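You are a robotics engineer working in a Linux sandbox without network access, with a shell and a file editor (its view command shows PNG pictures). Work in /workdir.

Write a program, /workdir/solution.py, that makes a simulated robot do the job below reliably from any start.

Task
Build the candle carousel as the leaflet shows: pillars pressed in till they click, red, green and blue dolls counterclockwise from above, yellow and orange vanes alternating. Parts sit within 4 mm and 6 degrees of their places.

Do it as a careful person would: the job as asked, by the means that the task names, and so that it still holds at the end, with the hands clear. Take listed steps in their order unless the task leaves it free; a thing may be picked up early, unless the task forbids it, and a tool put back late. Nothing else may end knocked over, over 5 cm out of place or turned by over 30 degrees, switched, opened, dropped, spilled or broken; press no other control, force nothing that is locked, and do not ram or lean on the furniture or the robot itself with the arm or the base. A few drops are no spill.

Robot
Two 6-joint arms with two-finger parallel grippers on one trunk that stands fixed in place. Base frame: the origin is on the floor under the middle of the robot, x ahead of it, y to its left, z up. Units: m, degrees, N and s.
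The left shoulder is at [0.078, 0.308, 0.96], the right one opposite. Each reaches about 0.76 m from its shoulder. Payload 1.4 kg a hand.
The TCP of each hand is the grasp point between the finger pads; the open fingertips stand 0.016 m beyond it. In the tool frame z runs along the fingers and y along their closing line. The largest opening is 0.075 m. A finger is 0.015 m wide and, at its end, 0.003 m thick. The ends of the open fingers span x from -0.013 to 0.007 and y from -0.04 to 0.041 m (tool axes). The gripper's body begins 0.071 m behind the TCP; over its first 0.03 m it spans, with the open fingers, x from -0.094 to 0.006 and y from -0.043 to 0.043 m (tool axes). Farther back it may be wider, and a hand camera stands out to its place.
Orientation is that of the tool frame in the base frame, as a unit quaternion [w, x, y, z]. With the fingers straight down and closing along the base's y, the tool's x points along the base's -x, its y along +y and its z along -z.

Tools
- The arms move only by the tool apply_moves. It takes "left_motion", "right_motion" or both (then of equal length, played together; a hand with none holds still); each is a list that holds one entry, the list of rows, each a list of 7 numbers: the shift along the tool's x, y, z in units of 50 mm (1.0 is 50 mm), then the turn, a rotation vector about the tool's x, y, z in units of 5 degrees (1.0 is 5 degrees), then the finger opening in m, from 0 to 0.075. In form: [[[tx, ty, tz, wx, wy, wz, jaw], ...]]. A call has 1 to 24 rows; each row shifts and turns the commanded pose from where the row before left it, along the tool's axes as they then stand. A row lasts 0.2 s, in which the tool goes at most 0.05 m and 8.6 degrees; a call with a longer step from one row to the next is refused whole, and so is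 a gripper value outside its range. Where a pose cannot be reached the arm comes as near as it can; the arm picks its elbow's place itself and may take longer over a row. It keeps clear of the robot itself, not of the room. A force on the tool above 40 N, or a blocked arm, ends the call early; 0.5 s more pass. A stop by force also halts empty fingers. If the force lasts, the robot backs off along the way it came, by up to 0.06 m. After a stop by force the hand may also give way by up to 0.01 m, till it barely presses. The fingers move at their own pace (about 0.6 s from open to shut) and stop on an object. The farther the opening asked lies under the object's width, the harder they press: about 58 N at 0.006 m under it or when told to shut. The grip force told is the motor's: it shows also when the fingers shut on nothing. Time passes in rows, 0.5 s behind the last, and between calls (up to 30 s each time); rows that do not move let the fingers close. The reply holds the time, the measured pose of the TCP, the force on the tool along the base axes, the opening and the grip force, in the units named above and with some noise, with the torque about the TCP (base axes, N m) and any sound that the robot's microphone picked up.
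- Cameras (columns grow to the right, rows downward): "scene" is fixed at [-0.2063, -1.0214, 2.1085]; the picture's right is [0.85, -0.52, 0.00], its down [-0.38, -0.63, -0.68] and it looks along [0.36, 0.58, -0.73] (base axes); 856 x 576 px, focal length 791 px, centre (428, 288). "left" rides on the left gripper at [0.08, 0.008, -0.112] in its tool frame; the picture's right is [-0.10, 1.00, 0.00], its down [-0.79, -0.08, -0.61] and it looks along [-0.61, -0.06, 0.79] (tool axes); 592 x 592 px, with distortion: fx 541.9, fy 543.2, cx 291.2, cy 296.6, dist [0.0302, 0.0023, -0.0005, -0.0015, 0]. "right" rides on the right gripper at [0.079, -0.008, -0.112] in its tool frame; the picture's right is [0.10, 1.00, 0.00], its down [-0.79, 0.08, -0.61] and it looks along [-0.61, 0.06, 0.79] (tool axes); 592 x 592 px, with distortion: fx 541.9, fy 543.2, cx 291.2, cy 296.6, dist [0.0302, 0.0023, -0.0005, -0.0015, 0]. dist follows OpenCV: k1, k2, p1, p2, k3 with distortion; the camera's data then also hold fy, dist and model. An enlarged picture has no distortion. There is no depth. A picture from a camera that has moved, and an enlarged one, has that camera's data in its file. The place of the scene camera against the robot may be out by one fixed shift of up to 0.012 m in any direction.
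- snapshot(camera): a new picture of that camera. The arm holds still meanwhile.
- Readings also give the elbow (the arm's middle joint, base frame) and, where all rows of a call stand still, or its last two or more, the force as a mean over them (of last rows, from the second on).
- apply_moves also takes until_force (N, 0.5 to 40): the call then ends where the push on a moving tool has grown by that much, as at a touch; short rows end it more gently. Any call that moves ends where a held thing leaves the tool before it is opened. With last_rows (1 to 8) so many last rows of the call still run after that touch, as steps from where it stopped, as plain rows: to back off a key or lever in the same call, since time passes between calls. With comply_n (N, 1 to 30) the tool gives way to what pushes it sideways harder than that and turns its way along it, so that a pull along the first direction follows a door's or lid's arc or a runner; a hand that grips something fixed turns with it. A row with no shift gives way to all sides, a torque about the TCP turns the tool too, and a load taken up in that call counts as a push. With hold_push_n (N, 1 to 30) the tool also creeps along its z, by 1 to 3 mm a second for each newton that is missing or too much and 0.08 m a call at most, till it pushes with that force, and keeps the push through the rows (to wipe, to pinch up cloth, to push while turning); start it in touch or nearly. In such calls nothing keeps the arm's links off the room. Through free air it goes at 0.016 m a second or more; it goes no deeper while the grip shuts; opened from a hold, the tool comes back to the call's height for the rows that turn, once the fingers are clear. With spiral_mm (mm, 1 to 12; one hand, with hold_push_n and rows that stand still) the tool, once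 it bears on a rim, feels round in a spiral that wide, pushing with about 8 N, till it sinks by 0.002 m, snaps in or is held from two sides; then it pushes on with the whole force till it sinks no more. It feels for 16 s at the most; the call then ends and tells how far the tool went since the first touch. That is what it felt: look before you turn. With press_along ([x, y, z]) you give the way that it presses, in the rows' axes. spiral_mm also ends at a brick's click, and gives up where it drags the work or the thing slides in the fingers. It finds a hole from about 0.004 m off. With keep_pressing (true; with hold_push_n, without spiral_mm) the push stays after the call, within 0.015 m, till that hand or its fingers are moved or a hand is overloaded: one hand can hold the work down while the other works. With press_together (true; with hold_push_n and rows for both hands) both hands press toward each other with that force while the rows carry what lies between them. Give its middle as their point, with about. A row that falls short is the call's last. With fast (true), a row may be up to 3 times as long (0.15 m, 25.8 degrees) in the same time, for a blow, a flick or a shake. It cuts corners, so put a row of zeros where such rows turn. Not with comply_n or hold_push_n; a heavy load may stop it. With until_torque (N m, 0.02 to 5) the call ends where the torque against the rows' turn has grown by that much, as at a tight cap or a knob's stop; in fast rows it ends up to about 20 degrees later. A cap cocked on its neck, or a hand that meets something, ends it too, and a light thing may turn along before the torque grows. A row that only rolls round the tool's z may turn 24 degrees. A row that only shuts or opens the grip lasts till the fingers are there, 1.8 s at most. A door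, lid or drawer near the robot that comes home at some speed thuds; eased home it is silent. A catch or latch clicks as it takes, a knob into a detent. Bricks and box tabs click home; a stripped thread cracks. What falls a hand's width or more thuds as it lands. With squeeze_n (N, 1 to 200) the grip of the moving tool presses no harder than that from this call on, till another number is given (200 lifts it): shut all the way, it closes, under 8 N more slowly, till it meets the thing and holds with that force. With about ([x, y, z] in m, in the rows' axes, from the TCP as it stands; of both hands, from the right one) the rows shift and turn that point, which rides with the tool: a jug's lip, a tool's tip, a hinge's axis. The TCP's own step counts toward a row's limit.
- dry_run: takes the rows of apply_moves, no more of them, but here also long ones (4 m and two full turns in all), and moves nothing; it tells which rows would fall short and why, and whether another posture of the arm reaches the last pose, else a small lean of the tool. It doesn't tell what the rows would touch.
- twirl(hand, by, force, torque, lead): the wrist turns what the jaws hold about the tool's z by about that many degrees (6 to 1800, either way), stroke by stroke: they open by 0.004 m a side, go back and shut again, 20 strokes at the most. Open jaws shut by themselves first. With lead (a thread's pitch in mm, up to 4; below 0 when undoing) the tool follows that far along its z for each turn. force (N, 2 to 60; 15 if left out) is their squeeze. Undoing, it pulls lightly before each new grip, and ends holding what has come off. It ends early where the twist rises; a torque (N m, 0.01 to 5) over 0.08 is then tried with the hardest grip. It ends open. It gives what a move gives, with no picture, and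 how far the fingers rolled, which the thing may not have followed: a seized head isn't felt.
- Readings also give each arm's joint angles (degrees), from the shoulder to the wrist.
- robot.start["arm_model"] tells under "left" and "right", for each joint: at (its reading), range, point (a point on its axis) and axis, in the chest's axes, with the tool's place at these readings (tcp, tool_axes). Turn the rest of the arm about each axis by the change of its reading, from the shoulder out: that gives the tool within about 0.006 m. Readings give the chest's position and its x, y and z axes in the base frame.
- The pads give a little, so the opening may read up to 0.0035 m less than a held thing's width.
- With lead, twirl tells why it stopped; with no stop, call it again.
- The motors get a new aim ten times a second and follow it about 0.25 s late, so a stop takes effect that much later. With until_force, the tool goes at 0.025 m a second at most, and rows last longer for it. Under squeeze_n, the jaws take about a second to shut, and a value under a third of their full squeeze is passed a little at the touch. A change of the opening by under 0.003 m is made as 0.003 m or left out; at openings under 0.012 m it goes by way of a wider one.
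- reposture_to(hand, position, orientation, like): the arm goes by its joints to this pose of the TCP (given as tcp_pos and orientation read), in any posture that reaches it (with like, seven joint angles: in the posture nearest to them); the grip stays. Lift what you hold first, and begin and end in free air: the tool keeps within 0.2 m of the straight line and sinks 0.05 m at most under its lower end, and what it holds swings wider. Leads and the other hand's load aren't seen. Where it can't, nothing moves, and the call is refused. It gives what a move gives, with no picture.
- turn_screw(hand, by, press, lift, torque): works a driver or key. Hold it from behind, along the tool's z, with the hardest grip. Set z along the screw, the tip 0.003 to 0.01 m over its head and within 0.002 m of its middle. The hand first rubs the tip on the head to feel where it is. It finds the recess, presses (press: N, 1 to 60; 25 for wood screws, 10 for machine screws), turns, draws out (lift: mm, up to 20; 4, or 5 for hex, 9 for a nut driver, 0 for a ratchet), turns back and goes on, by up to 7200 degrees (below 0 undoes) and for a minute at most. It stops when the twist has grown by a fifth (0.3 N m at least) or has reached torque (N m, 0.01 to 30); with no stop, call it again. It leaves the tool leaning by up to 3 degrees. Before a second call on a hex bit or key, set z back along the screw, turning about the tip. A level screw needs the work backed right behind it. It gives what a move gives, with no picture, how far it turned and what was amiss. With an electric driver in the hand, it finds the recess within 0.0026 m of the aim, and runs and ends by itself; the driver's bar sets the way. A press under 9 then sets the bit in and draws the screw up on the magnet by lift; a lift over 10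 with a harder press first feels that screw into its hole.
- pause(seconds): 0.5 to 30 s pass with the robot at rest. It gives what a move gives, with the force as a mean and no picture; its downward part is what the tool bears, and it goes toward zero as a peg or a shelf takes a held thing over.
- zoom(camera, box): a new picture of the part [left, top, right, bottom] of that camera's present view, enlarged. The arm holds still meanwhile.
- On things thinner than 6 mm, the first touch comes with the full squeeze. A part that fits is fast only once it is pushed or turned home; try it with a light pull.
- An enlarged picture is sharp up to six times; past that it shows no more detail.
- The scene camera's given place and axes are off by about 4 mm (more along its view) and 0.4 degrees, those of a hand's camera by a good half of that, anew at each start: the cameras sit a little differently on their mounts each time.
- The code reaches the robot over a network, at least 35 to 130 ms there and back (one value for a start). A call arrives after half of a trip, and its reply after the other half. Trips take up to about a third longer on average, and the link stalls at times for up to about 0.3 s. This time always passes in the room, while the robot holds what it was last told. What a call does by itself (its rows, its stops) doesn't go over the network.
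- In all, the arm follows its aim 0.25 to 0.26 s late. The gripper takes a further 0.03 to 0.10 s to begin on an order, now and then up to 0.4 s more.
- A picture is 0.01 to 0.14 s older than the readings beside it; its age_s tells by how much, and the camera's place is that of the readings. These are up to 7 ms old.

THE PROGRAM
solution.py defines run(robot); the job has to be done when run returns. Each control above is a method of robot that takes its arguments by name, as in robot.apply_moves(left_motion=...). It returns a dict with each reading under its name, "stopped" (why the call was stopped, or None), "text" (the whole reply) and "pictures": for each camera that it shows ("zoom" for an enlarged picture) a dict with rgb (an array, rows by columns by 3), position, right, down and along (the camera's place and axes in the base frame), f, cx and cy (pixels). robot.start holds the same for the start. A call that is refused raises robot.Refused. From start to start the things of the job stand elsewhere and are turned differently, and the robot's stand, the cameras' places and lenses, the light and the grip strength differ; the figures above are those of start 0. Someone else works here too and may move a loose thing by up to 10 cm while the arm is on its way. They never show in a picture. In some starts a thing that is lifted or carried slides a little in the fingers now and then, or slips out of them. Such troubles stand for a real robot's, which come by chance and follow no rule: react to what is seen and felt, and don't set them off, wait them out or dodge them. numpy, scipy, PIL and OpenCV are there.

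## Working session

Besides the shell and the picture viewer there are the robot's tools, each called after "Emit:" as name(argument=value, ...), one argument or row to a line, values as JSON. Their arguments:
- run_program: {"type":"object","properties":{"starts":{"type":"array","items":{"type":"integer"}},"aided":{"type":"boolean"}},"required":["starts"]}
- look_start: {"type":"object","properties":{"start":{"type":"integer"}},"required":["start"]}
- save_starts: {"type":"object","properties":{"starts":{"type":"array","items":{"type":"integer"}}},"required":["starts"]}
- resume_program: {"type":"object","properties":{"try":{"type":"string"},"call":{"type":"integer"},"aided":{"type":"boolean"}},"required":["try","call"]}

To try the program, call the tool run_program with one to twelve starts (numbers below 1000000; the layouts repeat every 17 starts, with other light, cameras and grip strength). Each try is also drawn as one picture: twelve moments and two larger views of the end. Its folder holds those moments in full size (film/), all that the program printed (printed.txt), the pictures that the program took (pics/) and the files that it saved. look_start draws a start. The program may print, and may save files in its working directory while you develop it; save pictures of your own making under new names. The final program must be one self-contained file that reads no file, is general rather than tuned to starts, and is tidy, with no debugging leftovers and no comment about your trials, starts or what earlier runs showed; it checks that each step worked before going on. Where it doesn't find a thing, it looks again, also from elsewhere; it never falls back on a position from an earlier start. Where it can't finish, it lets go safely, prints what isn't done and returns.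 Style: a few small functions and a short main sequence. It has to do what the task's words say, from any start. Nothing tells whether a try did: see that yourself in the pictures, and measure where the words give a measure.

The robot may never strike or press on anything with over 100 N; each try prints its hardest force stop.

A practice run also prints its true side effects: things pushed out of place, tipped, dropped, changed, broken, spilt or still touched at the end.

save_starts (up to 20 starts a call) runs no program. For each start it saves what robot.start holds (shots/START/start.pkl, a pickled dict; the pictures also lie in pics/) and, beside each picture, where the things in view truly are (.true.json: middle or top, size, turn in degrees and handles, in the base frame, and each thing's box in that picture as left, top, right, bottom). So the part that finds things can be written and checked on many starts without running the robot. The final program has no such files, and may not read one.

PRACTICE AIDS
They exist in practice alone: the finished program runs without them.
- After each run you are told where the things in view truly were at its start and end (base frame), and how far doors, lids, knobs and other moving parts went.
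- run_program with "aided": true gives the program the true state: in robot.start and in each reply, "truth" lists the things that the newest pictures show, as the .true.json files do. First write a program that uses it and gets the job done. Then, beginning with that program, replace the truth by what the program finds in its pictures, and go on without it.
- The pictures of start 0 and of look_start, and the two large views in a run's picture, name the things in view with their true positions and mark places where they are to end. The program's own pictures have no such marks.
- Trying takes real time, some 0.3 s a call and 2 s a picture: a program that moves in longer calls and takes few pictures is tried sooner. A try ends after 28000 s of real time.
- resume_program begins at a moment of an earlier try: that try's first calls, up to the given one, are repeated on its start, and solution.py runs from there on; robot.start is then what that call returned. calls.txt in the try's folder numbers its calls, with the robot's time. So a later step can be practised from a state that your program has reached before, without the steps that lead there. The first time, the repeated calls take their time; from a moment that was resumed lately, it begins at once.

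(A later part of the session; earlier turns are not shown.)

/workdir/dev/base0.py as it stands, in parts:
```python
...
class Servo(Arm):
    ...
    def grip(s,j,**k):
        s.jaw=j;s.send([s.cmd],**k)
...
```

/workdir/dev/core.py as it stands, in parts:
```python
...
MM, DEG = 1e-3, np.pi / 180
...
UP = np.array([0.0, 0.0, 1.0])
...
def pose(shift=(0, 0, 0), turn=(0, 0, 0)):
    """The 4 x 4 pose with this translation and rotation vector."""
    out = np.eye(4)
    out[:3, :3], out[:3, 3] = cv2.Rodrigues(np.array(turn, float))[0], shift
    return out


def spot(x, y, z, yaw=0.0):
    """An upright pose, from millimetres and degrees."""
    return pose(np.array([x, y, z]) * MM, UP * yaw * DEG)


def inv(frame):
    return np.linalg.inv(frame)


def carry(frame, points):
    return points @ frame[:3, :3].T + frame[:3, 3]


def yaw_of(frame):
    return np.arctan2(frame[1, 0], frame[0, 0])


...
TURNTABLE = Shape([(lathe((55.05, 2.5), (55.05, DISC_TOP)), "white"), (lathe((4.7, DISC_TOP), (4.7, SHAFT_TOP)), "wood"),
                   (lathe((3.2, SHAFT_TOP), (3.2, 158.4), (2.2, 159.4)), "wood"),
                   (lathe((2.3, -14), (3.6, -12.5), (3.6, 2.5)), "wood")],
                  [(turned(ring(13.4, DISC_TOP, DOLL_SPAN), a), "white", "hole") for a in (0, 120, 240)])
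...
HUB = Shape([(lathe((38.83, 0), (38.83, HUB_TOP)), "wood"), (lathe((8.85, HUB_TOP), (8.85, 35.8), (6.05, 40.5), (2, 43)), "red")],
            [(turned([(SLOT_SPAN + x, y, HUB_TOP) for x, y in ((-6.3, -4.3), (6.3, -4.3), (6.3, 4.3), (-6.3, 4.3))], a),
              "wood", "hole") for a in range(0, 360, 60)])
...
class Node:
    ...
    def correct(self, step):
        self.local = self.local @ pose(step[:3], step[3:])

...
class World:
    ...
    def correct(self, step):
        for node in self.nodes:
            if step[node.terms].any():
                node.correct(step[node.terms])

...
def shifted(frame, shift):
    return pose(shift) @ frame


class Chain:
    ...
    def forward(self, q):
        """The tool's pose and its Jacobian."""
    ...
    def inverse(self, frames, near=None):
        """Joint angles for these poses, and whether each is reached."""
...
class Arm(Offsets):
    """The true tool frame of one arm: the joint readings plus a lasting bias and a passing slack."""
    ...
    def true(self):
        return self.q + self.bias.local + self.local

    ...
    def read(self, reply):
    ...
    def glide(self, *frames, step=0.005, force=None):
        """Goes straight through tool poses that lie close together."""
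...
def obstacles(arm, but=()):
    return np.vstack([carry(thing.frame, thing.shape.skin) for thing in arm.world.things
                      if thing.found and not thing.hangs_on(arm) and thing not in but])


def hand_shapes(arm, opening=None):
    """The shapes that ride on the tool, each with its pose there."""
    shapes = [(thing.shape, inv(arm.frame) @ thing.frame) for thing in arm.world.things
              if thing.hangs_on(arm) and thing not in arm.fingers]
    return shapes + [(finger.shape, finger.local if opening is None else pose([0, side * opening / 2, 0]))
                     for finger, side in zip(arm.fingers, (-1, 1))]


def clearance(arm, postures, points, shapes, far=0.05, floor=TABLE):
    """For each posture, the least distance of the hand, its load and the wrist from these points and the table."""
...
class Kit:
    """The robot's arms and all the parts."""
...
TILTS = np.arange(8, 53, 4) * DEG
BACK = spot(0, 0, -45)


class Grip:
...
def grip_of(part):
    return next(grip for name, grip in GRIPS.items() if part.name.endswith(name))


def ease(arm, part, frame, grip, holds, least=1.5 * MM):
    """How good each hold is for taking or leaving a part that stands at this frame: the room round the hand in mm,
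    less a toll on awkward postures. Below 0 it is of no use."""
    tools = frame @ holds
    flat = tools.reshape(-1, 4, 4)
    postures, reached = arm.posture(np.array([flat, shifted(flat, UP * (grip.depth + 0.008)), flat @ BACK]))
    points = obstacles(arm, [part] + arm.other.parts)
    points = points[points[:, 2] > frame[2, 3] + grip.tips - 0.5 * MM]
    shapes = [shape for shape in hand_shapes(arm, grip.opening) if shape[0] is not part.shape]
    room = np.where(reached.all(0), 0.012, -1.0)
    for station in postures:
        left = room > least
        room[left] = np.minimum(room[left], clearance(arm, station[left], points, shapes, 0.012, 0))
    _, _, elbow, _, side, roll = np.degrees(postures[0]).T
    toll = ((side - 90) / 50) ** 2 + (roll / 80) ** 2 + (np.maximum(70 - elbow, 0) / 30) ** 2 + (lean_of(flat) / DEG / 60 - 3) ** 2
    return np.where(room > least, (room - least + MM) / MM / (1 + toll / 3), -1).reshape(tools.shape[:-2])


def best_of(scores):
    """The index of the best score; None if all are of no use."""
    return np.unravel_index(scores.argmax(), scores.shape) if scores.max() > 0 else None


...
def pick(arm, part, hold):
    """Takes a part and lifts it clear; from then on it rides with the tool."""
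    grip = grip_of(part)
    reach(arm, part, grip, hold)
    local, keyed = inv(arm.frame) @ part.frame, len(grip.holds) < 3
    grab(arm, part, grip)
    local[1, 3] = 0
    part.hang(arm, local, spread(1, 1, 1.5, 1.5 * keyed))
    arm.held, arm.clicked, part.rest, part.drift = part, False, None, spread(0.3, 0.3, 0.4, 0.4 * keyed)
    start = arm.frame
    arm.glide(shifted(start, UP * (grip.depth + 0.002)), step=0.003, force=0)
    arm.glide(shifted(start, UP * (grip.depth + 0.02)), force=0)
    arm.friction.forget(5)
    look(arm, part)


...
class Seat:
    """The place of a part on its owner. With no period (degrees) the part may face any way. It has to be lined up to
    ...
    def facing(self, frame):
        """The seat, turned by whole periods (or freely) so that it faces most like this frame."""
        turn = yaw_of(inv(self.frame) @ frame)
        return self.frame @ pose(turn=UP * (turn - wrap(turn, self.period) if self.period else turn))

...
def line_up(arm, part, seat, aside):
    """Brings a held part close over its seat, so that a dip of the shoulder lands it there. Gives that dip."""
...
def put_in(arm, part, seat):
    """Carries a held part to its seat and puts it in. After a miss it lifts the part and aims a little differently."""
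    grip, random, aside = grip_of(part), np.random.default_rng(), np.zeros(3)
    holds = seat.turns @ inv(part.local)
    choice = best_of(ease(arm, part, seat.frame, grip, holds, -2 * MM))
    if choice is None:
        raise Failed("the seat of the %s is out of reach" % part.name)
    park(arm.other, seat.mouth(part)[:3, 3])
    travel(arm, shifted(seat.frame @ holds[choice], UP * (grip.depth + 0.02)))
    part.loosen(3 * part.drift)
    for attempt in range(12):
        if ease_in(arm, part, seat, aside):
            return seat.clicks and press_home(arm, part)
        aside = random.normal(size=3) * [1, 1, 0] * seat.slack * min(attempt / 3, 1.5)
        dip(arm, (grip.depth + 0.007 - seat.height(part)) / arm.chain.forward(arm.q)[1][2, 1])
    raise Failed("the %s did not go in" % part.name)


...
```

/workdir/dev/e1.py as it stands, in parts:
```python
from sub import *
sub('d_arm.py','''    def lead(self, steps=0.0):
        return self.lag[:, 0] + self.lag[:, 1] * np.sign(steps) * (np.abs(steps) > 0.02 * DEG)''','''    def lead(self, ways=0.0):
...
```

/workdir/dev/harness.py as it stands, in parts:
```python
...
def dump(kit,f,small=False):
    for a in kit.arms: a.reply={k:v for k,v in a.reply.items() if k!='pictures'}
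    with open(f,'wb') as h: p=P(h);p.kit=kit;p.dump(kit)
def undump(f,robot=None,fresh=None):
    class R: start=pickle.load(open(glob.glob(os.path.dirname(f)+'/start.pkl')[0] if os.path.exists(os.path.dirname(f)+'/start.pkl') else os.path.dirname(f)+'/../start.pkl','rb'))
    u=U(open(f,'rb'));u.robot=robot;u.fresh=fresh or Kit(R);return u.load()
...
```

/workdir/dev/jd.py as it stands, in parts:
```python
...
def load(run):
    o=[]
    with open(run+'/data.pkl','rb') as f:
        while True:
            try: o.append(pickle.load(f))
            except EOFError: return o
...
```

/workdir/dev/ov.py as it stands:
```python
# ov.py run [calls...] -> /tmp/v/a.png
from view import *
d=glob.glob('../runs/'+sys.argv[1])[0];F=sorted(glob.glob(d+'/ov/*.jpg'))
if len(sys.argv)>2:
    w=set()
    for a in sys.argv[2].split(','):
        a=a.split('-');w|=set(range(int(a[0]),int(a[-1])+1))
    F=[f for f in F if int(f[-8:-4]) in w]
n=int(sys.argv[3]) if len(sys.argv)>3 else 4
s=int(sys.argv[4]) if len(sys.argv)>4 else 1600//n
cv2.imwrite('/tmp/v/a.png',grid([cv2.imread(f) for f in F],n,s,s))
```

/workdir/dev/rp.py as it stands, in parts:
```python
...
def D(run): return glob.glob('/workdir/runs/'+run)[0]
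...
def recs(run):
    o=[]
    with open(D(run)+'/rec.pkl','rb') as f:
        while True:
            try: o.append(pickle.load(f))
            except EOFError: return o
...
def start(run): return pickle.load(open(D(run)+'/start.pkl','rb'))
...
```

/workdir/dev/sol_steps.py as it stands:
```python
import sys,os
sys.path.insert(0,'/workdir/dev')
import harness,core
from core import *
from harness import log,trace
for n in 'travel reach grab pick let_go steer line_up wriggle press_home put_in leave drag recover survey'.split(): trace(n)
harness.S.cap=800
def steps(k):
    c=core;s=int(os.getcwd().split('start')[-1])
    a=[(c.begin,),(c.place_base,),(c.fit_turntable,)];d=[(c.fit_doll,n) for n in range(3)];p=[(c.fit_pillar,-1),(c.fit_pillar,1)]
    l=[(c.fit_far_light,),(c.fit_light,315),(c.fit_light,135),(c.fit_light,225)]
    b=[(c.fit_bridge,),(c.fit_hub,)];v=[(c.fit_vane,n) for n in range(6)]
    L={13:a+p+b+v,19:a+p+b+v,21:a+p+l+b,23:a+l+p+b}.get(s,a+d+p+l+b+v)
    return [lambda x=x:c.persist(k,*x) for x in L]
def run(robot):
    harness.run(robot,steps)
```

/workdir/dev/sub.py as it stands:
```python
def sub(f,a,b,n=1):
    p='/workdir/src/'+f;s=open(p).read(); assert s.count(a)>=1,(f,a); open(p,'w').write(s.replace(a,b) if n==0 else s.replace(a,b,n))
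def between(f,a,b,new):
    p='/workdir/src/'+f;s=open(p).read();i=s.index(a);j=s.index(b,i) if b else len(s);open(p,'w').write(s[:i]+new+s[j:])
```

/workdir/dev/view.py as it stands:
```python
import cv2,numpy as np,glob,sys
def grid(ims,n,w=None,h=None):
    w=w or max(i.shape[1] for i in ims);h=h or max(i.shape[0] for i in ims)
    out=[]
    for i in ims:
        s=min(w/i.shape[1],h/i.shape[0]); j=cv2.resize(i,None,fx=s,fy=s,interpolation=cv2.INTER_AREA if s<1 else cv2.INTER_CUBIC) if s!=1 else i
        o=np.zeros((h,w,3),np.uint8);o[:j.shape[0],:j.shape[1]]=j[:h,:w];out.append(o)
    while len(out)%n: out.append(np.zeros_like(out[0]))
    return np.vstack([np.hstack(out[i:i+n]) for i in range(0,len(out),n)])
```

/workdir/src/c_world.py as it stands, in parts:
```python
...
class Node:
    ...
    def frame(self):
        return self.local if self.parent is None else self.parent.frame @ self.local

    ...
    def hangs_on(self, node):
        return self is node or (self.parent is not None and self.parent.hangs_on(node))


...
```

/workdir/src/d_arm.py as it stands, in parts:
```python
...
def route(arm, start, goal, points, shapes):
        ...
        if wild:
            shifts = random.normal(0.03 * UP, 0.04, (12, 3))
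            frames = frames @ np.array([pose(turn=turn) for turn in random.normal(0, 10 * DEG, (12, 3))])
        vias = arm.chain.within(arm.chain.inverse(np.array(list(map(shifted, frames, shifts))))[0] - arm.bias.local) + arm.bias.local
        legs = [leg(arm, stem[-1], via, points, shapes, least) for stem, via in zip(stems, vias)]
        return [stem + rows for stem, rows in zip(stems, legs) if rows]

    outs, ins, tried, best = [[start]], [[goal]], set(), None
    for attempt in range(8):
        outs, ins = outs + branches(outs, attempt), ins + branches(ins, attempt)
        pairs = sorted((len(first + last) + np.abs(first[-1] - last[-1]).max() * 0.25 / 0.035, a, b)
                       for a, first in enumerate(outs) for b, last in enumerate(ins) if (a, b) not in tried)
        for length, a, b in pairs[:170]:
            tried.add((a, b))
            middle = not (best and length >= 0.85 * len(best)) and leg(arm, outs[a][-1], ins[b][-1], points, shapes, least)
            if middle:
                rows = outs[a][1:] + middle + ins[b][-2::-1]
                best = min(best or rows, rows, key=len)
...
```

```bash
cd /workdir/dev; cat > t16.py <<'E'
from rp import *
k=undump(D('021_start19')+'/end.pkl');a=k.right;part=a.held
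seat=Seat(k.hub, spot(0, 0, 0, 0) @ spot(SLOT_SPAN, 0, HUB_TOP), 360, 0.25);grip=grip_of(part)
print('hub',k.hub.place,yaw_of(k.hub.frame)/DEG,'base',k.base.place,yaw_of(k.base.frame)/DEG)
holds=seat.turns@inv(part.local);sc=ease(a,part,seat.frame,grip,holds,-2*MM);c=best_of(sc);print(sc)
fr=shifted(seat.frame@holds[c],UP*(grip.depth+.02));g,r=a.chain.inverse(fr)
print(r,np.degrees(g),np.degrees(a.chain.limits),np.degrees(a.true))
pts=obstacles(a);sh=hand_shapes(a)
print(clearance(a,np.array([a.true,g]),pts,sh)*1e3)
for dz in (0,.01,.02,.03,.035):
    g,r=a.chain.inverse(shifted(seat.frame@holds[c],UP*dz));print(dz,r,np.degrees(g))
E
python3 t16.py; python3 ov.py 021_start19 278,279,290,294,299 3 600
```

```text
hub [0.5 0.  0.9] 54.29542268611708 base [0.5 0.  0.7] 0.2350507570699507
[8.9]
False [ 37.7  54.   30.   66.6  80.9 -13.7] [[-148.  -88.   30.  -88.    2. -118.]
 [ 173.  118.  175.   88.  178.  118.]] [-0.1 27.6 62.8 85.8 89.8  0.1]
[50.   6.2]
0 True [ 37.7  49.1  45.8  54.1  80.9 -13.7]
0.01 True [ 37.7  49.9  42.1  57.1  80.9 -13.7]
0.02 True [ 37.7  51.   37.6  60.3  80.9 -13.7]
0.03 True [ 37.7  52.8  31.9  64.3  80.9 -13.7]
0.035 False [ 37.7  54.   30.   66.6  80.9 -13.7]
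```

View /tmp/v/a.png

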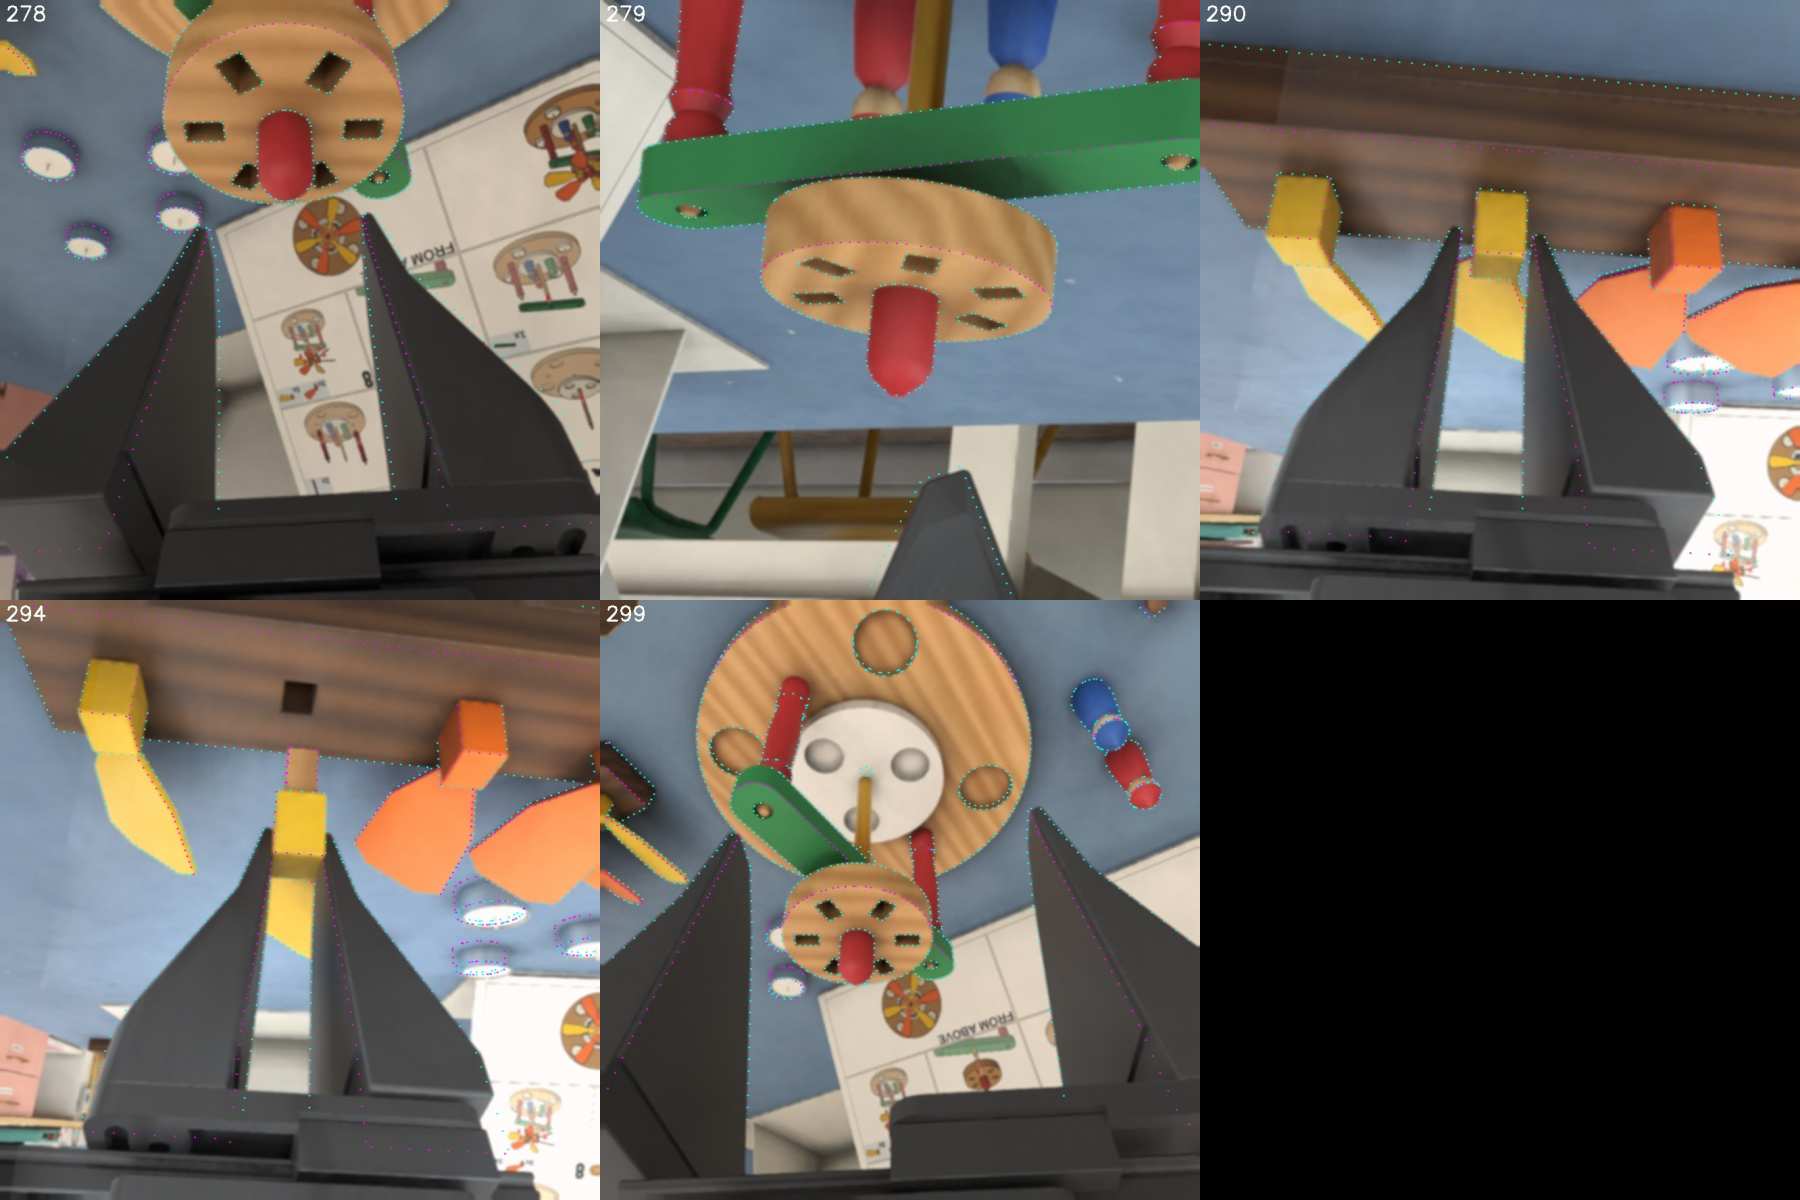

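```bash
cd /workdir/dev; for f in plan5 plan6 plan7 plan8; do echo "--- $f"; cat $f.py; done; nproc
```

```text
--- plan5
from plan2 import *
import core
core.TILTS=np.arange(8,73,4)*DEG
G=Grip(7,38,14,5,12)
k,T=layout(0);Z=np.zeros(6)
k.bridge.found=k.hub.found=k.holder.found=False
for i,d in enumerate(k.dolls): d.hang(k.turntable,spot(0,0,0,120*i)@spot(34,0,8.5),Z);d.found=True
for bx,by in((470,40),(485,0),(485,40),(520,40)):
  print(bx,by)
  for p in (45,135):
    for a in k.arms:
      o=[]
      for d in range(-90,91,15):
        k.base.local=spot(bx,by,740,d-p);k.turntable.local=spot(0,0,20,p-d+20)
        e=ease(a,k.lights[0],k.base.frame@spot(0,0,0,p)@spot(90,0,15),G,G.holds)
        if e.max()>0:
            i,j=best_of(e);o.append('%d:%.1f(h%d t%d|%.1f)'%(d,e.max(),wrap(i*12+d,360),core.TILTS[j]/DEG,e[:,:12].max()))
      print('  pocket',p,a.side,*o)
--- plan6
from plan2 import *
import core
G=Grip(7,38,14,5,12)
k,T=layout(0);Z=np.zeros(6)
k.bridge.found=k.hub.found=k.holder.found=False
for i,d in enumerate(k.dolls): d.hang(k.turntable,spot(0,0,0,120*i)@spot(34,0,8.5),Z);d.found=True
def sc(a,part,F,G):
    e=ease(a,part,F,G,G.holds)
    if e.max()<=0: return '   --    '
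    i,j=best_of(e);return '%4.1f/%2d/%4d'%(e.max(),round(core.TILTS[j]/DEG),round(wrap(yaw_of(F@G.sites[i])/DEG,360)))
print('         L45 | R315 | L135 R135 | R225 | pillar far L R | near L R | bridge L')
for bx,by in((475,0),(475,20),(475,40),(490,0),(490,20),(490,40),(505,20)):
  for yaw in(-10,0,10):
    k.base.local=B=spot(bx,by,740,yaw);k.turntable.local=spot(0,0,20,20);l=k.lights[0];P=lambda p:B@spot(0,0,0,p)@spot(90,0,15)
    o=[sc(a,l,P(p),G) for a,p in((k.left,45),(k.right,315),(k.left,135),(k.right,135),(k.right,225))]
    o+=['|']+[sc(a,p,p.frame,GRIPS['pillar']) for p in k.pillars[::-1] for a in k.arms]
    o+=['|',sc(k.left,k.bridge,B@spot(0,0,135.5),GRIPS['bridge'])]
    print(bx,by,yaw,*o)
--- plan7
from plan2 import *
k,T=layout(0);G=GRIPS['vane'];Z=np.zeros(6)
for a in k.arms:
  for p in([.475,.02,.74],[.411,.084,.76],[.411,-.044,.76],[.539,.084,.76],[.49,.04,.93]):
    eye=np.array([0.22,a.sign*.4,1.1]);way=np.array(p)-eye
    F=tool_pose(0*UP,np.arctan2(way[1],way[0]),np.arctan2(np.hypot(*way[:2]),-way[2])-23*DEG);F=shifted(F,eye-carry(F,a.mount[:3,3]));q,ok=a.posture(F)
    print(a.side,ok,q/DEG,F[:3,3]*1e3)
k.bridge.hang(k.base,spot(0,0,135.5),Z);k.hub.hang(k.turntable,spot(0,0,143),Z)
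for bx,by in((475,20),(485,40)):
  k.base.local=spot(bx,by,740,0);print(bx,by)
  for nb in(0,5):
    for i,v in enumerate(k.vanes): v.hang(k.hub,spot(0,0,0,60*i)@spot(26,0,16.4),Z);v.found=i<=nb
    a=k.right;o=[]
    for b in range(-30,111,10):
        k.hub.local=spot(0,0,143,b);v=k.vanes[0];e=ease(a,v,v.frame,G,G.holds)[0]
        if e.max()>0: o.append('%d:%.1f(%d-%d)'%(b,e.max(),*np.degrees(TILTS[e>0][[0,-1]])))
    print(' ',nb,a.side,*o)
for s in range(17):
    k,T=layout(s);a=k.left;G=GRIPS['bridge'];k.base.local=spot(475,20,740,0)
    L=ease(a,k.bridge,spot(475,20,875.5),G,G.holds).max(0);H=GRIPS['hub']
    need=0
    while need<200 and np.minimum(ease(a,k.bridge,shifted(k.bridge.frame,[-need*MM,0,0]),G,G.holds).max(0),L).max()<1: need+=10
    print(s,(k.bridge.place[:2]*1e3).round(),round(yaw_of(k.bridge.frame)/DEG),'need',need,'hub',(k.hub.place[:2]*1e3).round(),'%.1f'%ease(a,k.hub,k.hub.frame,H,H.holds).max())
--- plan8
from plan2 import *
k,T=layout(0)
for e in((.27,.38,1.08),(.27,.42,1.08),(.29,.40,1.08),(.25,.40,1.06)):
 for a in k.arms:
  o=[]
  for p in([.475,.02,.74],[.411,.084,.76],[.411,-.044,.76],[.539,.084,.76],[.49,.04,.93]):
    eye=np.array(e)*[1,a.sign,1];way=np.array(p)-eye
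    F=tool_pose(0*UP,np.arctan2(way[1],way[0]),np.arctan2(np.hypot(*way[:2]),-way[2])-23*DEG);F=shifted(F,eye-carry(F,a.mount[:3,3]));q,ok=a.posture(F)
    o.append((q/DEG)[3:].round().astype(int).tolist())
  print(e,a.side,*o,F[:3,3]*1e3)
2
```

```bash
cd /workdir/dev; cat plan2.py | head -40; cat ../shots/4/pics/*scene*.true.json | head -c 1500
```

```text
from rp import *
def layout(s):
    class R: start=pickle.load(open(f'../shots/{s}/start.pkl','rb'))
    k=Kit(R);T=json.load(open(f'../shots/{s}/pics/000_scene.true.json'))['things']
    g=lambda n:[t for t in T if n in t['name']]
    P=lambda t,z=740:spot(t['centre'][0]*1e3,t['centre'][1]*1e3,z,t['yaw'])
    k.base.local=spot(485,40,740,133);k.base.found=True
    for n,t in(('bridge',k.bridge),('hub',k.hub)):
        if g(n): t.local=P(g(n)[0]);t.found=True
    if g('turntable'): k.holder.local=P(g('turntable')[0]);k.holder.found=True
    k.turntable.hang(k.base,spot(0,0,20),np.zeros(6));k.turntable.found=True
    for p,s in zip(k.pillars,(-1,1)): p.hang(k.base,spot(74*s,0,20),np.zeros(6));p.found=True
    k.right.parts_=0
    return k,T
if __name__=='__main__':
  for s in range(17):
    k,T=layout(s);a=k.left;G=GRIPS['bridge'];seat=spot(485,40,740+135.5,133)
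    L=ease(a,k.bridge,seat,G,G.holds).max(0);o=[]
    for m in (0,15,30,45):
        g=Grip(3,26,49,43,40,[spot(0,0,0,y+d) for y in(0,180) for d in {-m,m}]);t=ease(a,k.bridge,k.bridge.frame,g,g.holds).max(0);o.append('%4.1f/%4.1f'%(np.minimum(t,L).max(),t.max()))
    need=0
    while need<200 and np.minimum(ease(a,k.bridge,shifted(k.bridge.frame,[-need*MM,0,0]),G,G.holds).max(0),L).max()<2: need+=10
    print(s,(k.bridge.place[:2]*1e3).round(),round(yaw_of(k.bridge.frame)/DEG),'hub',(k.hub.place[:2]*1e3).round(),*o,'need',need)
  print(L,np.degrees(a.chain.limits))
{"time_s": 0.0, "things": [{"name": "carousel base", "centre": [0.553, 0.04, 0.75], "size": [0.233, 0.233, 0.02], "yaw": -87.0, "tilt": 0, "foot_top_z": [0.74, 0.76], "box": [421, 223, 494, 319]}, {"name": "doll turntable", "centre": [0.42, 0.426, 0.834], "size": [0.108, 0.108, 0.173], "yaw": -83.0, "tilt": 0, "foot_top_z": [0.747, 0.92], "handles": [[0.42, 0.426, 0.861]], "box": [269, 129, 322, 210]}, {"name": "red carousel doll", "centre": [0.522, 0.194, 0.773], "size": [0.026, 0.026, 0.066], "yaw": -86.0, "tilt": 0, "foot_top_z": [0.74, 0.806], "box": [402, 211, 415, 238]}, {"name": "green carousel doll", "centre": [0.526, 0.343, 0.773], "size": [0.026, 0.026, 0.066], "yaw": -86.0, "tilt": 0, "foot_top_z": [0.74, 0.806], "box": [357, 172, 370, 201]}, {"name": "blue carousel doll", "centre": [0.525, 0.25, 0.773], "size": [0.026, 0.026, 0.066], "yaw": -107.0, "tilt": 0, "foot_top_z": [0.74, 0.806], "box": [386, 196, 399, 225]}, {"name": "carousel bridge", "centre": [0.624, 0.295, 0.747], "size": [0.18, 0.026, 0.015], "yaw": -62.0, "tilt": 0, "foot_top_z": [0.74, 0.755], "box": [374, 170, 456, 201]}, {"name": "rotor hub", "centre": [0.568, 0.45, 0.762], "size": [0.075, 0.075, 0.044], "yaw": -65.0, "tilt": 0, "foot_top_z":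 [0.74, 0.784], "handles": [[0.568, 0.45, 0.77]], "box": [329, 146, 366, 175]}, {"name": "yellow vane", "centre": [0.417, -0.149, 0.766], "size": [0.096, 0.038, 0.039], "yaw": -2.0, "tilt": 2, "foot_top_z": [0.745, 0.787], "box": [471, 338, 512, 380]}, {"name
```

```bash
cd /workdir/dev; cat > /tmp/e.py <<'E'
from sub import *
sub('f_plan.py','''BACK = spot(0, 0, -45)
''','''BACK = spot(0, 0, -45)
HOVER = 0.017
''')
sub('f_plan.py','UP * (grip.depth + 0.008)','UP * (grip.depth + HOVER)')
sub('g_hand.py','UP * (grip.depth + 0.02)','UP * (grip.depth + HOVER)',0)
E
PYTHONPATH=. python3 /tmp/e.py; python3 build.py
cat > dry.py <<'E'
"""kinematic dry run of the whole build: dry.py seeds..."""
from rp import *
import core as c
def truth(k,s,rng,move):
    T=json.load(open(f'../shots/{s}/pics/000_scene.true.json'))['things']
    g=lambda n:[t for t in T if n in t['name']]
    off=rng.normal(0,4,2)
    P=lambda t:spot(t['centre'][0]*1e3+off[0],t['centre'][1]*1e3+off[1],740,t['yaw'])
    for t,n in [(k.base,'base'),(k.bridge,'bridge'),(k.hub,'hub'),(k.holder,'turntable')]+[(d,d.name.split()[0]+' carousel doll') for d in k.dolls]: t.local=P(g(n)[0])
    assert len(g('tea'))==4 and len(g('vane'))==6,(len(g('tea')),len(g('vane')))
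    for l,t in zip(k.lights,g('tea')): l.local=P(t)
    V=sorted(g('vane'),key=lambda t:-t['centre'][1]);R=np.array([(P(t)@spot(-39.5,0,0))[:3,3] for t in V]);d=R[0]-R[-1]
    k.rack.local=pose(R.mean(0),UP*(np.arctan2(d[1],d[0])-np.pi/2))
    k.tints=np.array([100. if 'yellow' in t['name'] else -100. for t in V])
    for t in k.world.things: t.found=True
LOG=[]
def follow(s,postures,force=None):
    s.q=s.aim=np.array(postures[-1])-s.bias.local-s.local;s.rows+=len(postures)+4;return True
def set_jaw(s,o,**k):
    s.jaw=s.gap=o
    for f,side in zip(s.fingers,(-1,1)): f.local=pose([0,side*o/2,0])
def grab(a,part,grip): set_jaw(a,grip.width)
Arm.follow=follow;Arm.set_jaw=set_jaw;Arm.rows=0;c.grab=grab;c.look=lambda *a,**k:None;c.press_home=lambda *a:None
_ease_in=c.ease_in
def ease_in(arm,part,seat,aside):
    c.line_up(arm,part,seat,aside);arm.glide(seat.facing(part.frame)@inv(part.local));return True
c.ease_in=ease_in
_drag=c.drag
def drag(arm,thing,way,force=0):
    _drag(arm,thing,way,force);LOG.append('drag')
    thing.correct(np.r_[RNG.normal(0,.004,2)*(thing.parent is None),0,0,0,RNG.normal(0,3*DEG)*(not arm.held)])
c.drag=drag
_leave=c.leave
def leave(arm,part,seat):
    _leave(arm,part,seat)
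    if part.shape in(HUB,TURNTABLE): part.correct(np.r_[np.zeros(5),RNG.uniform(-1,1)])
c.leave=leave
_cg=c.choose_grasp
def lg(*a,**k):
    if a[0]=='  plan': LOG.append('%s%.0f'%('-' if a[1] is None else 'LR'[a[1][0]],a[2]))
c.log=lg
def one(seed):
    global RNG
    s=seed%17;RNG=np.random.default_rng(seed);LOG.clear()
    class R: start=pickle.load(open(f'../shots/{s}/start.pkl','rb'))
    k=Kit(R)
    for a in k.arms: a.bias.local=RNG.normal(0,1,6)*np.array([.8,1,1,1.5,1.5,1.5])*DEG
    c.survey=lambda k:truth(k,s,RNG,0)
    L=[(c.begin,),(c.place_base,),(c.fit_turntable,)]+[(c.fit_doll,n) for n in range(3)]+[(c.fit_pillar,-1),(c.fit_pillar,1),(c.fit_far_light,),(c.fit_light,315),(c.fit_light,135),(c.fit_light,225),(c.fit_bridge,),(c.fit_hub,)]+[(c.fit_vane,n) for n in range(6)]
    t=time.time()
    for x in L:
        LOG.append('|'+x[0].__name__.split('_')[-1][:2])
        try: x[0](k,*x[1:])
        except Failed as e: LOG.append('FAILED %s'%e);pickle.dump(0,open('/dev/null','wb'));one.k=k;break
    print(seed,' '.join(LOG),'%.0fs'%(time.time()-t),flush=True);return k
if __name__=='__main__':
    for seed in sys.argv[1:]: one(int(seed))
E
(python3 dry.py 0 1 2 3 4 5 6 7 8 > /tmp/d1.txt 2>&1 & python3 dry.py 9 10 11 12 13 14 15 16 > /tmp/d2.txt 2>&1; wait); cat /tmp/d1.txt /tmp/d2.txt
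```

```text
Traceback (most recent call last):
  File "/workdir/dev/dry.py", line 57, in <module>
    for seed in sys.argv[1:]: one(int(seed))
                              ~~~^^^^^^^^^^^
  File "/workdir/dev/dry.py", line 53, in one
    try: x[0](k,*x[1:])
         ~~~~^^^^^^^^^^
  File "/workdir/dev/core.py", line 1428, in begin
    survey(kit)
    ~~~~~~^^^^^
  File "/workdir/dev/dry.py", line 48, in <lambda>
    c.survey=lambda k:truth(k,s,RNG,0)
                      ~~~~~^^^^^^^^^^^
  File "/workdir/dev/dry.py", line 9, in truth
    for t,n in [(k.base,'base'),(k.bridge,'bridge'),(k.hub,'hub'),(k.holder,'turntable')]+[(d,d.name.split()[0]+' carousel doll') for d in k.dolls]: t.local=P(g(n)[0])
                                                                                                                                                               ~~~~^^^
IndexError: list index out of range
Traceback (most recent call last):
  File "/workdir/dev/dry.py", line 57, in <module>
    for seed in sys.argv[1:]: one(int(seed))
                              ~~~^^^^^^^^^^^
  File "/workdir/dev/dry.py", line 53, in one
    try: x[0](k,*x[1:])
         ~~~~^^^^^^^^^^
  File "/workdir/dev/core.py", line 1428, in begin
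    survey(kit)
    ~~~~~~^^^^^
  File "/workdir/dev/dry.py", line 48, in <lambda>
    c.survey=lambda k:truth(k,s,RNG,0)
                      ~~~~~^^^^^^^^^^^
  File "/workdir/dev/dry.py", line 9, in truth
    for t,n in [(k.base,'base'),(k.bridge,'bridge'),(k.hub,'hub'),(k.holder,'turntable')]+[(d,d.name.split()[0]+' carousel doll') for d in k.dolls]: t.local=P(g(n)[0])
                                                                                                                                                               ~~~~^^^
IndexError: list index out of range
```

```bash
cd /workdir/dev; python3 - <<'E'
import json,glob,collections
for s in range(17):
    T={}
    for f in glob.glob(f'../shots/{s}/pics/*.true.json'):
        for t in json.load(open(f))['things']: T[t['name'],tuple(t['centre'])]=t
    c=collections.Counter(n for n,_ in T)
    want={'carousel base':1,'doll turntable':1,'red carousel doll':1,'green carousel doll':1,'blue carousel doll':1,'carousel bridge':1,'rotor hub':1,'yellow vane':3,'orange vane':3,'tea light':4}
    print(s,{n:c[n] for n in want if c[n]!=want[n]},[n for n in c if n not in want])
E
```

```text
0 {'red carousel doll': 0, 'blue carousel doll': 0} ['turned pillar']
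1 {'tea light': 3} []
2 {'red carousel doll': 0} []
3 {'tea light': 3} []
4 {'tea light': 3} []
5 {'rotor hub': 0} []
6 {'tea light': 3} []
7 {'tea light': 3} []
8 {'tea light': 3} []
9 {'red carousel doll': 0} []
10 {'tea light': 3} []
11 {'red carousel doll': 0} []
12 {'red carousel doll': 0} []
13 {'tea light': 3} []
14 {'tea light': 3} []
15 {'red carousel doll': 0} []
16 {'tea light': 3} []
```

```bash
cd /workdir/dev; python3 - <<'E'
s=open('dry.py').read()
s=s.replace("""    T=json.load(open(f'../shots/{s}/pics/000_scene.true.json'))['things']
    g=lambda n:[t for t in T if n in t['name']]
""","""    T={(t['name'],tuple(t['centre'])):t for f in glob.glob(f'../shots/{s}/pics/*.true.json') for t in json.load(open(f))['things']};T=list(T.values())
    g=lambda n:[t for t in T if n in t['name']]
    def far(p):
        o=[]
        for t in T:
            l=carry(inv(spot(t['centre'][0]*1e3,t['centre'][1]*1e3,0,t['yaw'])),np.r_[p,0])[:2]
            if 'turntable' in t['name']: o.append(np.linalg.norm(np.maximum(np.abs(l-[.065,0])-[.115,.03],0)))
            o.append(np.linalg.norm(l)-t['size'][0]/2 if abs(t['size'][0]-t['size'][1])<.003 else np.linalg.norm(np.maximum(np.abs(l)-np.array(t['size'][:2])/2,0)))
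        return min(o)
    for n,cnt,lo,hi,r in(('red carousel doll',1,(.45,.19),(.6,.3),.04),('blue carousel doll',1,(.45,.19),(.6,.3),.04),('tea light',4,(.51,-.3),(.66,-.11),.045),('rotor hub',1,(.55,.36),(.66,.49),.06)):
        while len(g(n))<cnt:
            p=rng.uniform(lo,hi);r*=.999
            if far(p)>r: T.append(dict(name=n,centre=[*p,.75],size=[.03,.03,.03],yaw=0))
""")
open('dry.py','w').write(s)
E
(timeout 560 python3 dry.py 0 1 2 3 4 5 6 7 8 > /tmp/d1.txt 2>&1 & timeout 560 python3 dry.py 9 10 11 12 13 14 15 16 > /tmp/d2.txt 2>&1; wait); cat /tmp/d1.txt /tmp/d2.txt
```

```text
0 |be |ba drag |tu L13 |do L9 |do drag L10 |do drag L10 |pi L14 |pi L12 |li R10 L8 |li R8 |li R10 |li R11 |br --1 drag L9 |hu L13 |va R9 drag |va R4 drag |va R4 drag |va R4 drag |va R4 drag |va R4 34s
1 |be |ba drag drag |tu L13 |do L11 |do drag L8 |do drag L10 |pi L13 |pi L13 |li R7 L8 |li R8 |li R7 |li R11 |br L9 L9 |hu L13 |va R8 drag |va R4 drag |va R4 drag |va R4 drag |va R4 drag |va R4 34s
2 |be |ba drag |tu L13 |do L10 |do drag R11 |do drag L11 |pi L13 |pi L12 |li R8 L6 |li R9 |li R7 |li R12 |br --1 drag L9 |hu L13 |va R9 drag |va R4 drag |va R4 drag |va R4 drag |va R3 drag |va R4 32s
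3 |be |ba drag |tu L13 |do L6 |do L9 |do drag L9 |pi L13 |pi L12 |li R8 L8 |li R8 |li R5 FAILED no free way for the right arm 35s
4 |be |ba drag |tu L13 |do L11 |do drag L9 |do drag L10 |pi L14 |pi L12 |li R8 L8 |li R8 |li R8 |li R12 |br L9 L9 |hu L13 |va R9 drag |va R4 drag |va R4 drag |va R4 drag |va R4 drag |va R4 31s
5 |be |ba drag |tu L13 |do L8 |do drag L10 |do drag L10 |pi L13 |pi L12 |li R10 L8 |li R9 |li R8 |li R11 |br --1 drag L10 |hu L13 |va R8 drag |va R4 drag |va R4 drag |va R4 drag |va R2 drag |va R4 35s
6 |be |ba drag |tu L13 |do L11 |do drag L10 |do drag L7 |pi L13 |pi L12 |li L10 L8 |li R9 |li R8 |li R12 |br L9 L9 |hu L11 |va R8 drag |va R4 drag |va R4 drag |va R4 drag |va R4 drag |va R4 32s
7 |be |ba drag |tu L13 |do L10 |do drag L10 |do drag L10 |pi L13 |pi L12 |li R10 L7 |li R9 |li R10 |li R12 |br --1 drag L10 |hu L12 |va R9 drag |va R4 drag |va R4 drag |va R4 drag |va R4 drag |va R4 34s
8 |be |ba drag |tu L13 |do L10 |do drag L9 |do drag L10 |pi L14 |pi L12 |li R11 L9 |li R9 |li R9 |li R11 |br L7 L7 |hu L12 |va R9 drag |va R4 drag |va R4 drag |va R4 drag |va R4 drag |va R4 33s
9 |be |ba drag |tu L13 |do L11 |do drag L10 |do drag L8 |pi L13 |pi L12 |li R10 L8 |li R8 |li R7 |li R12 |br --1 drag L10 |hu L12 |va R8 drag |va R4 drag |va R4 drag |va R4 drag |va R4 drag |va R4 36s
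10 |be |ba drag |tu L13 |do L9 |do drag L11 |do drag L10 |pi L13 |pi L12 |li R10 L8 |li R9 |li R7 |li R12 |br --1 drag L10 |hu L12 |va R8 drag |va R4 drag |va R4 drag |va R4 drag |va R2 drag |va R4 33s
11 |be |ba drag |tu L13 |do L10 |do drag L10 |do drag L10 |pi L14 |pi L12 |li R10 L8 |li R8 |li R8 |li R11 |br --1 drag L10 |hu L12 |va R9 drag |va R4 drag |va R4 drag |va R4 drag |va R4 drag |va R4 36s
12 |be |ba drag |tu L13 |do L11 |do drag L10 |do drag L10 |pi L14 |pi L12 |li R9 L8 |li R7 |li R7 |li R11 FAILED no free way for the right arm 40s
13 |be |ba drag |tu L13 |do L10 |do drag L8 |do drag L9 |pi L14 |pi L12 |li R10 L9 |li R6 |li R9 |li R11 |br L10 L10 |hu L13 |va R8 drag |va R4 drag |va R4 drag |va R4 drag |va R4 drag |va R4 31s
14 |be |ba drag |tu L13 |do L7 |do L9 |do drag L10 |pi L13 |pi L13 |li R8 L8 |li R9 |li R7 |li R12 |br --1 drag L9 |hu L13 |va L9 drag |va R4 drag |va R4 drag |va R4 drag |va R4 drag |va R4 35s
15 |be |ba drag |tu L13 |do L10 |do drag L10 |do drag L10 |pi L13 |pi L12 |li R7 L7 |li R9 |li R5 |li R12 |br --1 drag L9 |hu L13 |va R9 drag |va R4 drag |va R4 drag |va R4 drag |va R4 drag |va R4 44s
16 |be |ba drag |tu L13 |do L7 |do drag L10 |do drag L9 |pi L14 |pi L12 |li R10 L8 |li R8 |li R9 |li R12 |br --1 drag L9 |hu L13 |va R9 drag |va R4 drag |va R4 drag |va R4 drag |va R3 drag |va R4 35s
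```

```bash
cd /workdir/dev; cat > t17.py <<'E'
from dry import *
import traceback
_route=c.route
def route(arm,start,goal,points,shapes):
    r=_route(arm,start,goal,points,shapes)
    if not r:
        print('room',clearance(arm,np.array([start,goal]),points,shapes)*1e3,np.degrees(start),np.degrees(goal),arm.held and arm.held.name,[f.name for f in traceback.extract_stack()][-5:])
        print(arm.chain.forward(np.array([start,goal]))[0][:,:3,3]*1e3)
        for t in arm.world.things:
            if t.found and not t.hangs_on(arm):
                d=clearance(arm,np.array([start,goal]),carry(t.frame,t.shape.skin),shapes,floor=0)*1e3
                if d.min()<20: print(t.name,t.place*1e3,d)
    return r
c.route=route
for s in sys.argv[1:]: one(int(s))
E
python3 t17.py 3 & python3 t17.py 12; wait
```

```text
3 |be |ba drag |tu L13 |do L6 |do L9 |do drag L9 |pi L13 |pi L12 |li R8 L8 |li R8 |li R5 |li R11 |br --1 drag L9 |hu L13 |va R8 drag |va R4 drag |va R4 drag |va R4 drag |va R4 drag |va R4 31s
room [22. 16.] [  8.8  56.7  78.2   2.1  57.3 -30.1] [ 59.4  64.2  54.6  61.1 142.   89.9] tea light ['fit_light', 'install', 'put_in', 'travel', 'route']
[[ 625.  -141.1  783.7]
 [ 405.    78.5  798.7]]
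base [478.1  13.6 740. ] [50. 17.]
turntable [478.1  13.6 760.3] [50. 16.]
12 |be |ba drag |tu L13 |do L11 |do drag L10 |do drag L10 |pi L14 |pi L12 |li R9 L8 |li R7 |li R7 FAILED no free way for the right arm 41s
```

```bash
cd /workdir/dev; python3 brief.py 019_start0 | cut -c1-420; python3 - <<'E'
from rp import *
for run in sorted(os.path.basename(d) for d in glob.glob('../runs/0[12]*') if os.path.exists(d+'/rec.pkl')):
    R=recs(run);last={};o=[];picks=0
    for n,name,k,r in R:
        for s in('left','right'):
            if s+'_finger_gap' not in r: continue
            g,f=r[s+'_finger_gap']*1e3,r[s+'_grip_force'];m=k.get(s+'_motion')
            if s in last:
                g0,f0,j0=last[s];j=m[0][-1][-1] if m else j0
                if j==0 and j0!=0: picks+=1
                if j==0 and j0==0 and (abs(g-g0)>1.0 or abs(f-f0)>.25*f0): o.append('@%d %s gap %.1f>%.1f f %.0f>%.0f z%.3f'%(n,s[0],g0,g,f0,f,r[s+'_tcp_pos'][2]))
            else: j=m[0][-1][-1] if m else 1
            last[s]=g,f,j
    print(run,picks,*o[:6])
E
```

```text
== 019_start0
 ck1@15 25s: NOTE tints [53. -149. -116. -126. 106. 104.]
 ck2@32 29s: STE togo [-73.7 -5.4 0.] 44.9 gap 8.3 togo [-6.4 -0.7 -0.] 0.6
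 ck3@168 178s: l turntable gap 9.2 h14 [0.5 0.3 15.5] h1 [-1. -0.2 12.3] h1 [-0.5 -0.1 13.8] h2 [1. 0.2 18.1] h3 [0.2 1.5 17.9] h6 [-0.1 -0.8 14.5] h5 [-0.1 1. 14.] h6 [0.1 0.9 18.1] h1 [-2.2 0.4 15.3] h7 [-1.1 -0.4 4.2] [-1. -0.3 1.2] sits [0.3 -0.3 0.8] [0.8 0.4 -0.]
 ck4@206 58s: l pillar gap 17.2 h7 [-0.2 0.2 5.6] [-0.2 0.1 1.4] p12F @201 SOUND ['heard: snap'] p20T sits [-0.1 -0.1 0.5] [0.8 -0.1 0.]
 ck5@276 100s: l pillar gap 17.2 h2 [-0. -0.2 11.7] h1 [0.8 0. 11.3] h1 [1.6 -0. 10.8] [0.9 -0.3 11.4] h6 [-0.1 -0.1 11.1] h8 [1.7 0.3 11.] [2.6 0.6 -0.4] p12F @271 SOUND ['heard: snap'] p20T @272 STOPPED stopped in row 2 (left hand): the force on the tool passed its limit at 40 N (the readings a sits [-0.2 1.1 -0.3] [1. 0.5 -0.]
 ck6@306 53s: r tea light gap 37.0 h4 [-0.4 -0.1 -0.1] sits [-0.4 -0.2 0.2] [0.3 -0.4 0.]
 ck7@348 70s: r tea light gap 37.0 @321 TROUBLE the tea light is not where it should be h9 [0.6 -0.9 0.8] sits [-0.5 0.7 0.5] [0.1 -0.4 0.]
 ck8@393 85s: STE togo [1.6 -6.9 0.] 178.0 gap 8.3 togo [-9.3 19.5 0.] 93.3 gap 8.3 togo [-7.4 8.2 0.] 2.6
 ck9@820 593s: r tea light gap 37.0 h6 [-0. 0. 5.2] h1 [0. 0. 5.2] h2 [-0.2 0.1 5.3] h6 [0.8 0.6 5.2] h3 [-0.1 -0.3 5.1] h1 [-0.3 -0.1 5.2] h6 [-0.3 -0. 5.2] h10 [0.3 0. 5.2] h5 [-0.3 1.8 5.] h3 [-0.3 0.5 5.] h2 [-0.1 -0.2 4.9] h1 [-0.5 -0.5 4.9] @525 TROUBLE the tea light did not go in h11 [0.1 0.1 5.3] h1 [-0.2 0.2 5.3] h4 [0.4 0.3 5.5] h1 [0.3 0.3 5.5] h1 [0.2 0.3 5.6] h4 [-0.3 0.2 5.3] h6 [-1. 0.2 5.] h13 [0.3 -0
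 end@919: r tea light gap 37.0 @833 TROUBLE the tea light is not where it should be @836 STOPPED stopped in row 8 (right hand): the held thing left the tool; the commanded pose is now the m @836 SOUND ['heard: thud, thud'] @836 TROUBLE the right arm was stopped on its way @863 TROUBLE not found: tea light @891 TROUBLE not found: tea light @919 TROUBLE not found: tea light GAVE UP not found: tea light
011_start0 0
011_start16 0
011_start2 0
011_start5 0
012_start0 2 @53 l gap 9.2>9.2 f 13>35 z0.886
012_start5 2 @49 l gap 9.7>9.2 f 7>38 z0.883
013_start0 0
013_start5 0
014_start0 2 @44 l gap 9.6>9.2 f 10>37 z0.887
014_start1 4 @106 l gap 32.3>23.4 f 0>16 z0.762
014_start13 3 @60 l gap 9.7>9.2 f 5>38 z0.889
014_start5 5 @26 r gap 8.3>7.3 f 60>60 z0.782 @64 l gap 9.9>9.2 f 1>37 z0.883 @119 l gap 29.1>24.0 f 0>16 z0.762
015_start0 0
015_start13 0
016_start13 0
017_start13 0
018_start0 7 @46 l gap 9.6>9.2 f 10>37 z0.889 @87 l gap 29.4>24.1 f 0>17 z0.766 @122 l gap 9.2>9.2 f 27>37 z0.888 @140 l gap 32.3>24.1 f 0>17 z0.765 @193 l gap 32.0>23.8 f 0>17 z0.768
018_start1 8 @44 l gap 9.6>9.2 f 16>38 z0.883 @126 l gap 31.4>23.8 f 0>16 z0.760 @186 l gap 32.3>24.1 f 0>16 z0.765 @241 l gap 31.0>23.8 f 0>16 z0.757
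018_start13 1
018_start5 8 @96 r gap 31.8>23.8 f 0>17 z0.781 @132 l gap 9.5>9.2 f 5>36 z0.885 @150 l gap 32.1>23.7 f 0>16 z0.761 @183 l gap 10.6>9.5 f 0>38 z0.884 @201 l gap 32.4>23.2 f 0>16 z0.761
019_start0 10 @44 l gap 9.2>9.2 f 9>35 z0.888 @288 r gap 39.3>37.0 f 0>16 z0.764 @316 r gap 39.9>37.0 f 0>14 z0.765 @405 r gap 40.3>37.0 f 0>14 z0.766 @830 r gap 39.9>37.0 f 0>15 z0.765 @835 r gap 37.0>37.0 f 14>8 z1.012
019_start13 7 @42 l gap 9.4>9.2 f 24>37 z0.889 @176 r gap 39.2>36.9 f 0>16 z0.767 @208 r gap 40.0>36.9 f 0>13 z0.769 @235 r gap 8.1>0.0 f 56>43 z0.779
019_start16 4
019_start5 7 @44 l gap 9.6>9.2 f 9>37 z0.883 @179 l gap 7.0>0.0 f 0>0 z0.873 @548 l gap 16.8>0.0 f 0>43 z0.855
020_start0 6
020_start1 3
020_start13 6
020_start16 10
021_start13 5
021_start19 7
021_start21 9
021_start23 12
```

```bash
cd /workdir/dev; sed -i 's/harness.S.cap=800/harness.S.cap=1050/' sol_steps.py; sed -i 's/for attempt in range(8):\n        outs/X/' ../src/d_arm.py; python3 - <<'E'
from sub import *
sub('d_arm.py','''    for attempt in range(8):
        outs''','''    for attempt in range(12):
        outs''')
E
python3 build.py; cp sol_steps.py ../solution.py; grep -n -E "^ *(279|280|281)\b" ../runs/021_start19/calls.txt | cut -c1-150; head -3 ../runs/021_start19/calls.txt | cut -c1-200
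```

```text
279:279 426.3 s zoom
280:280 427.6 s pause
281:281 431.0 s apply_moves
1 2.2 s apply_moves
2 4.0 s apply_moves
3 7.4 s apply_moves
```

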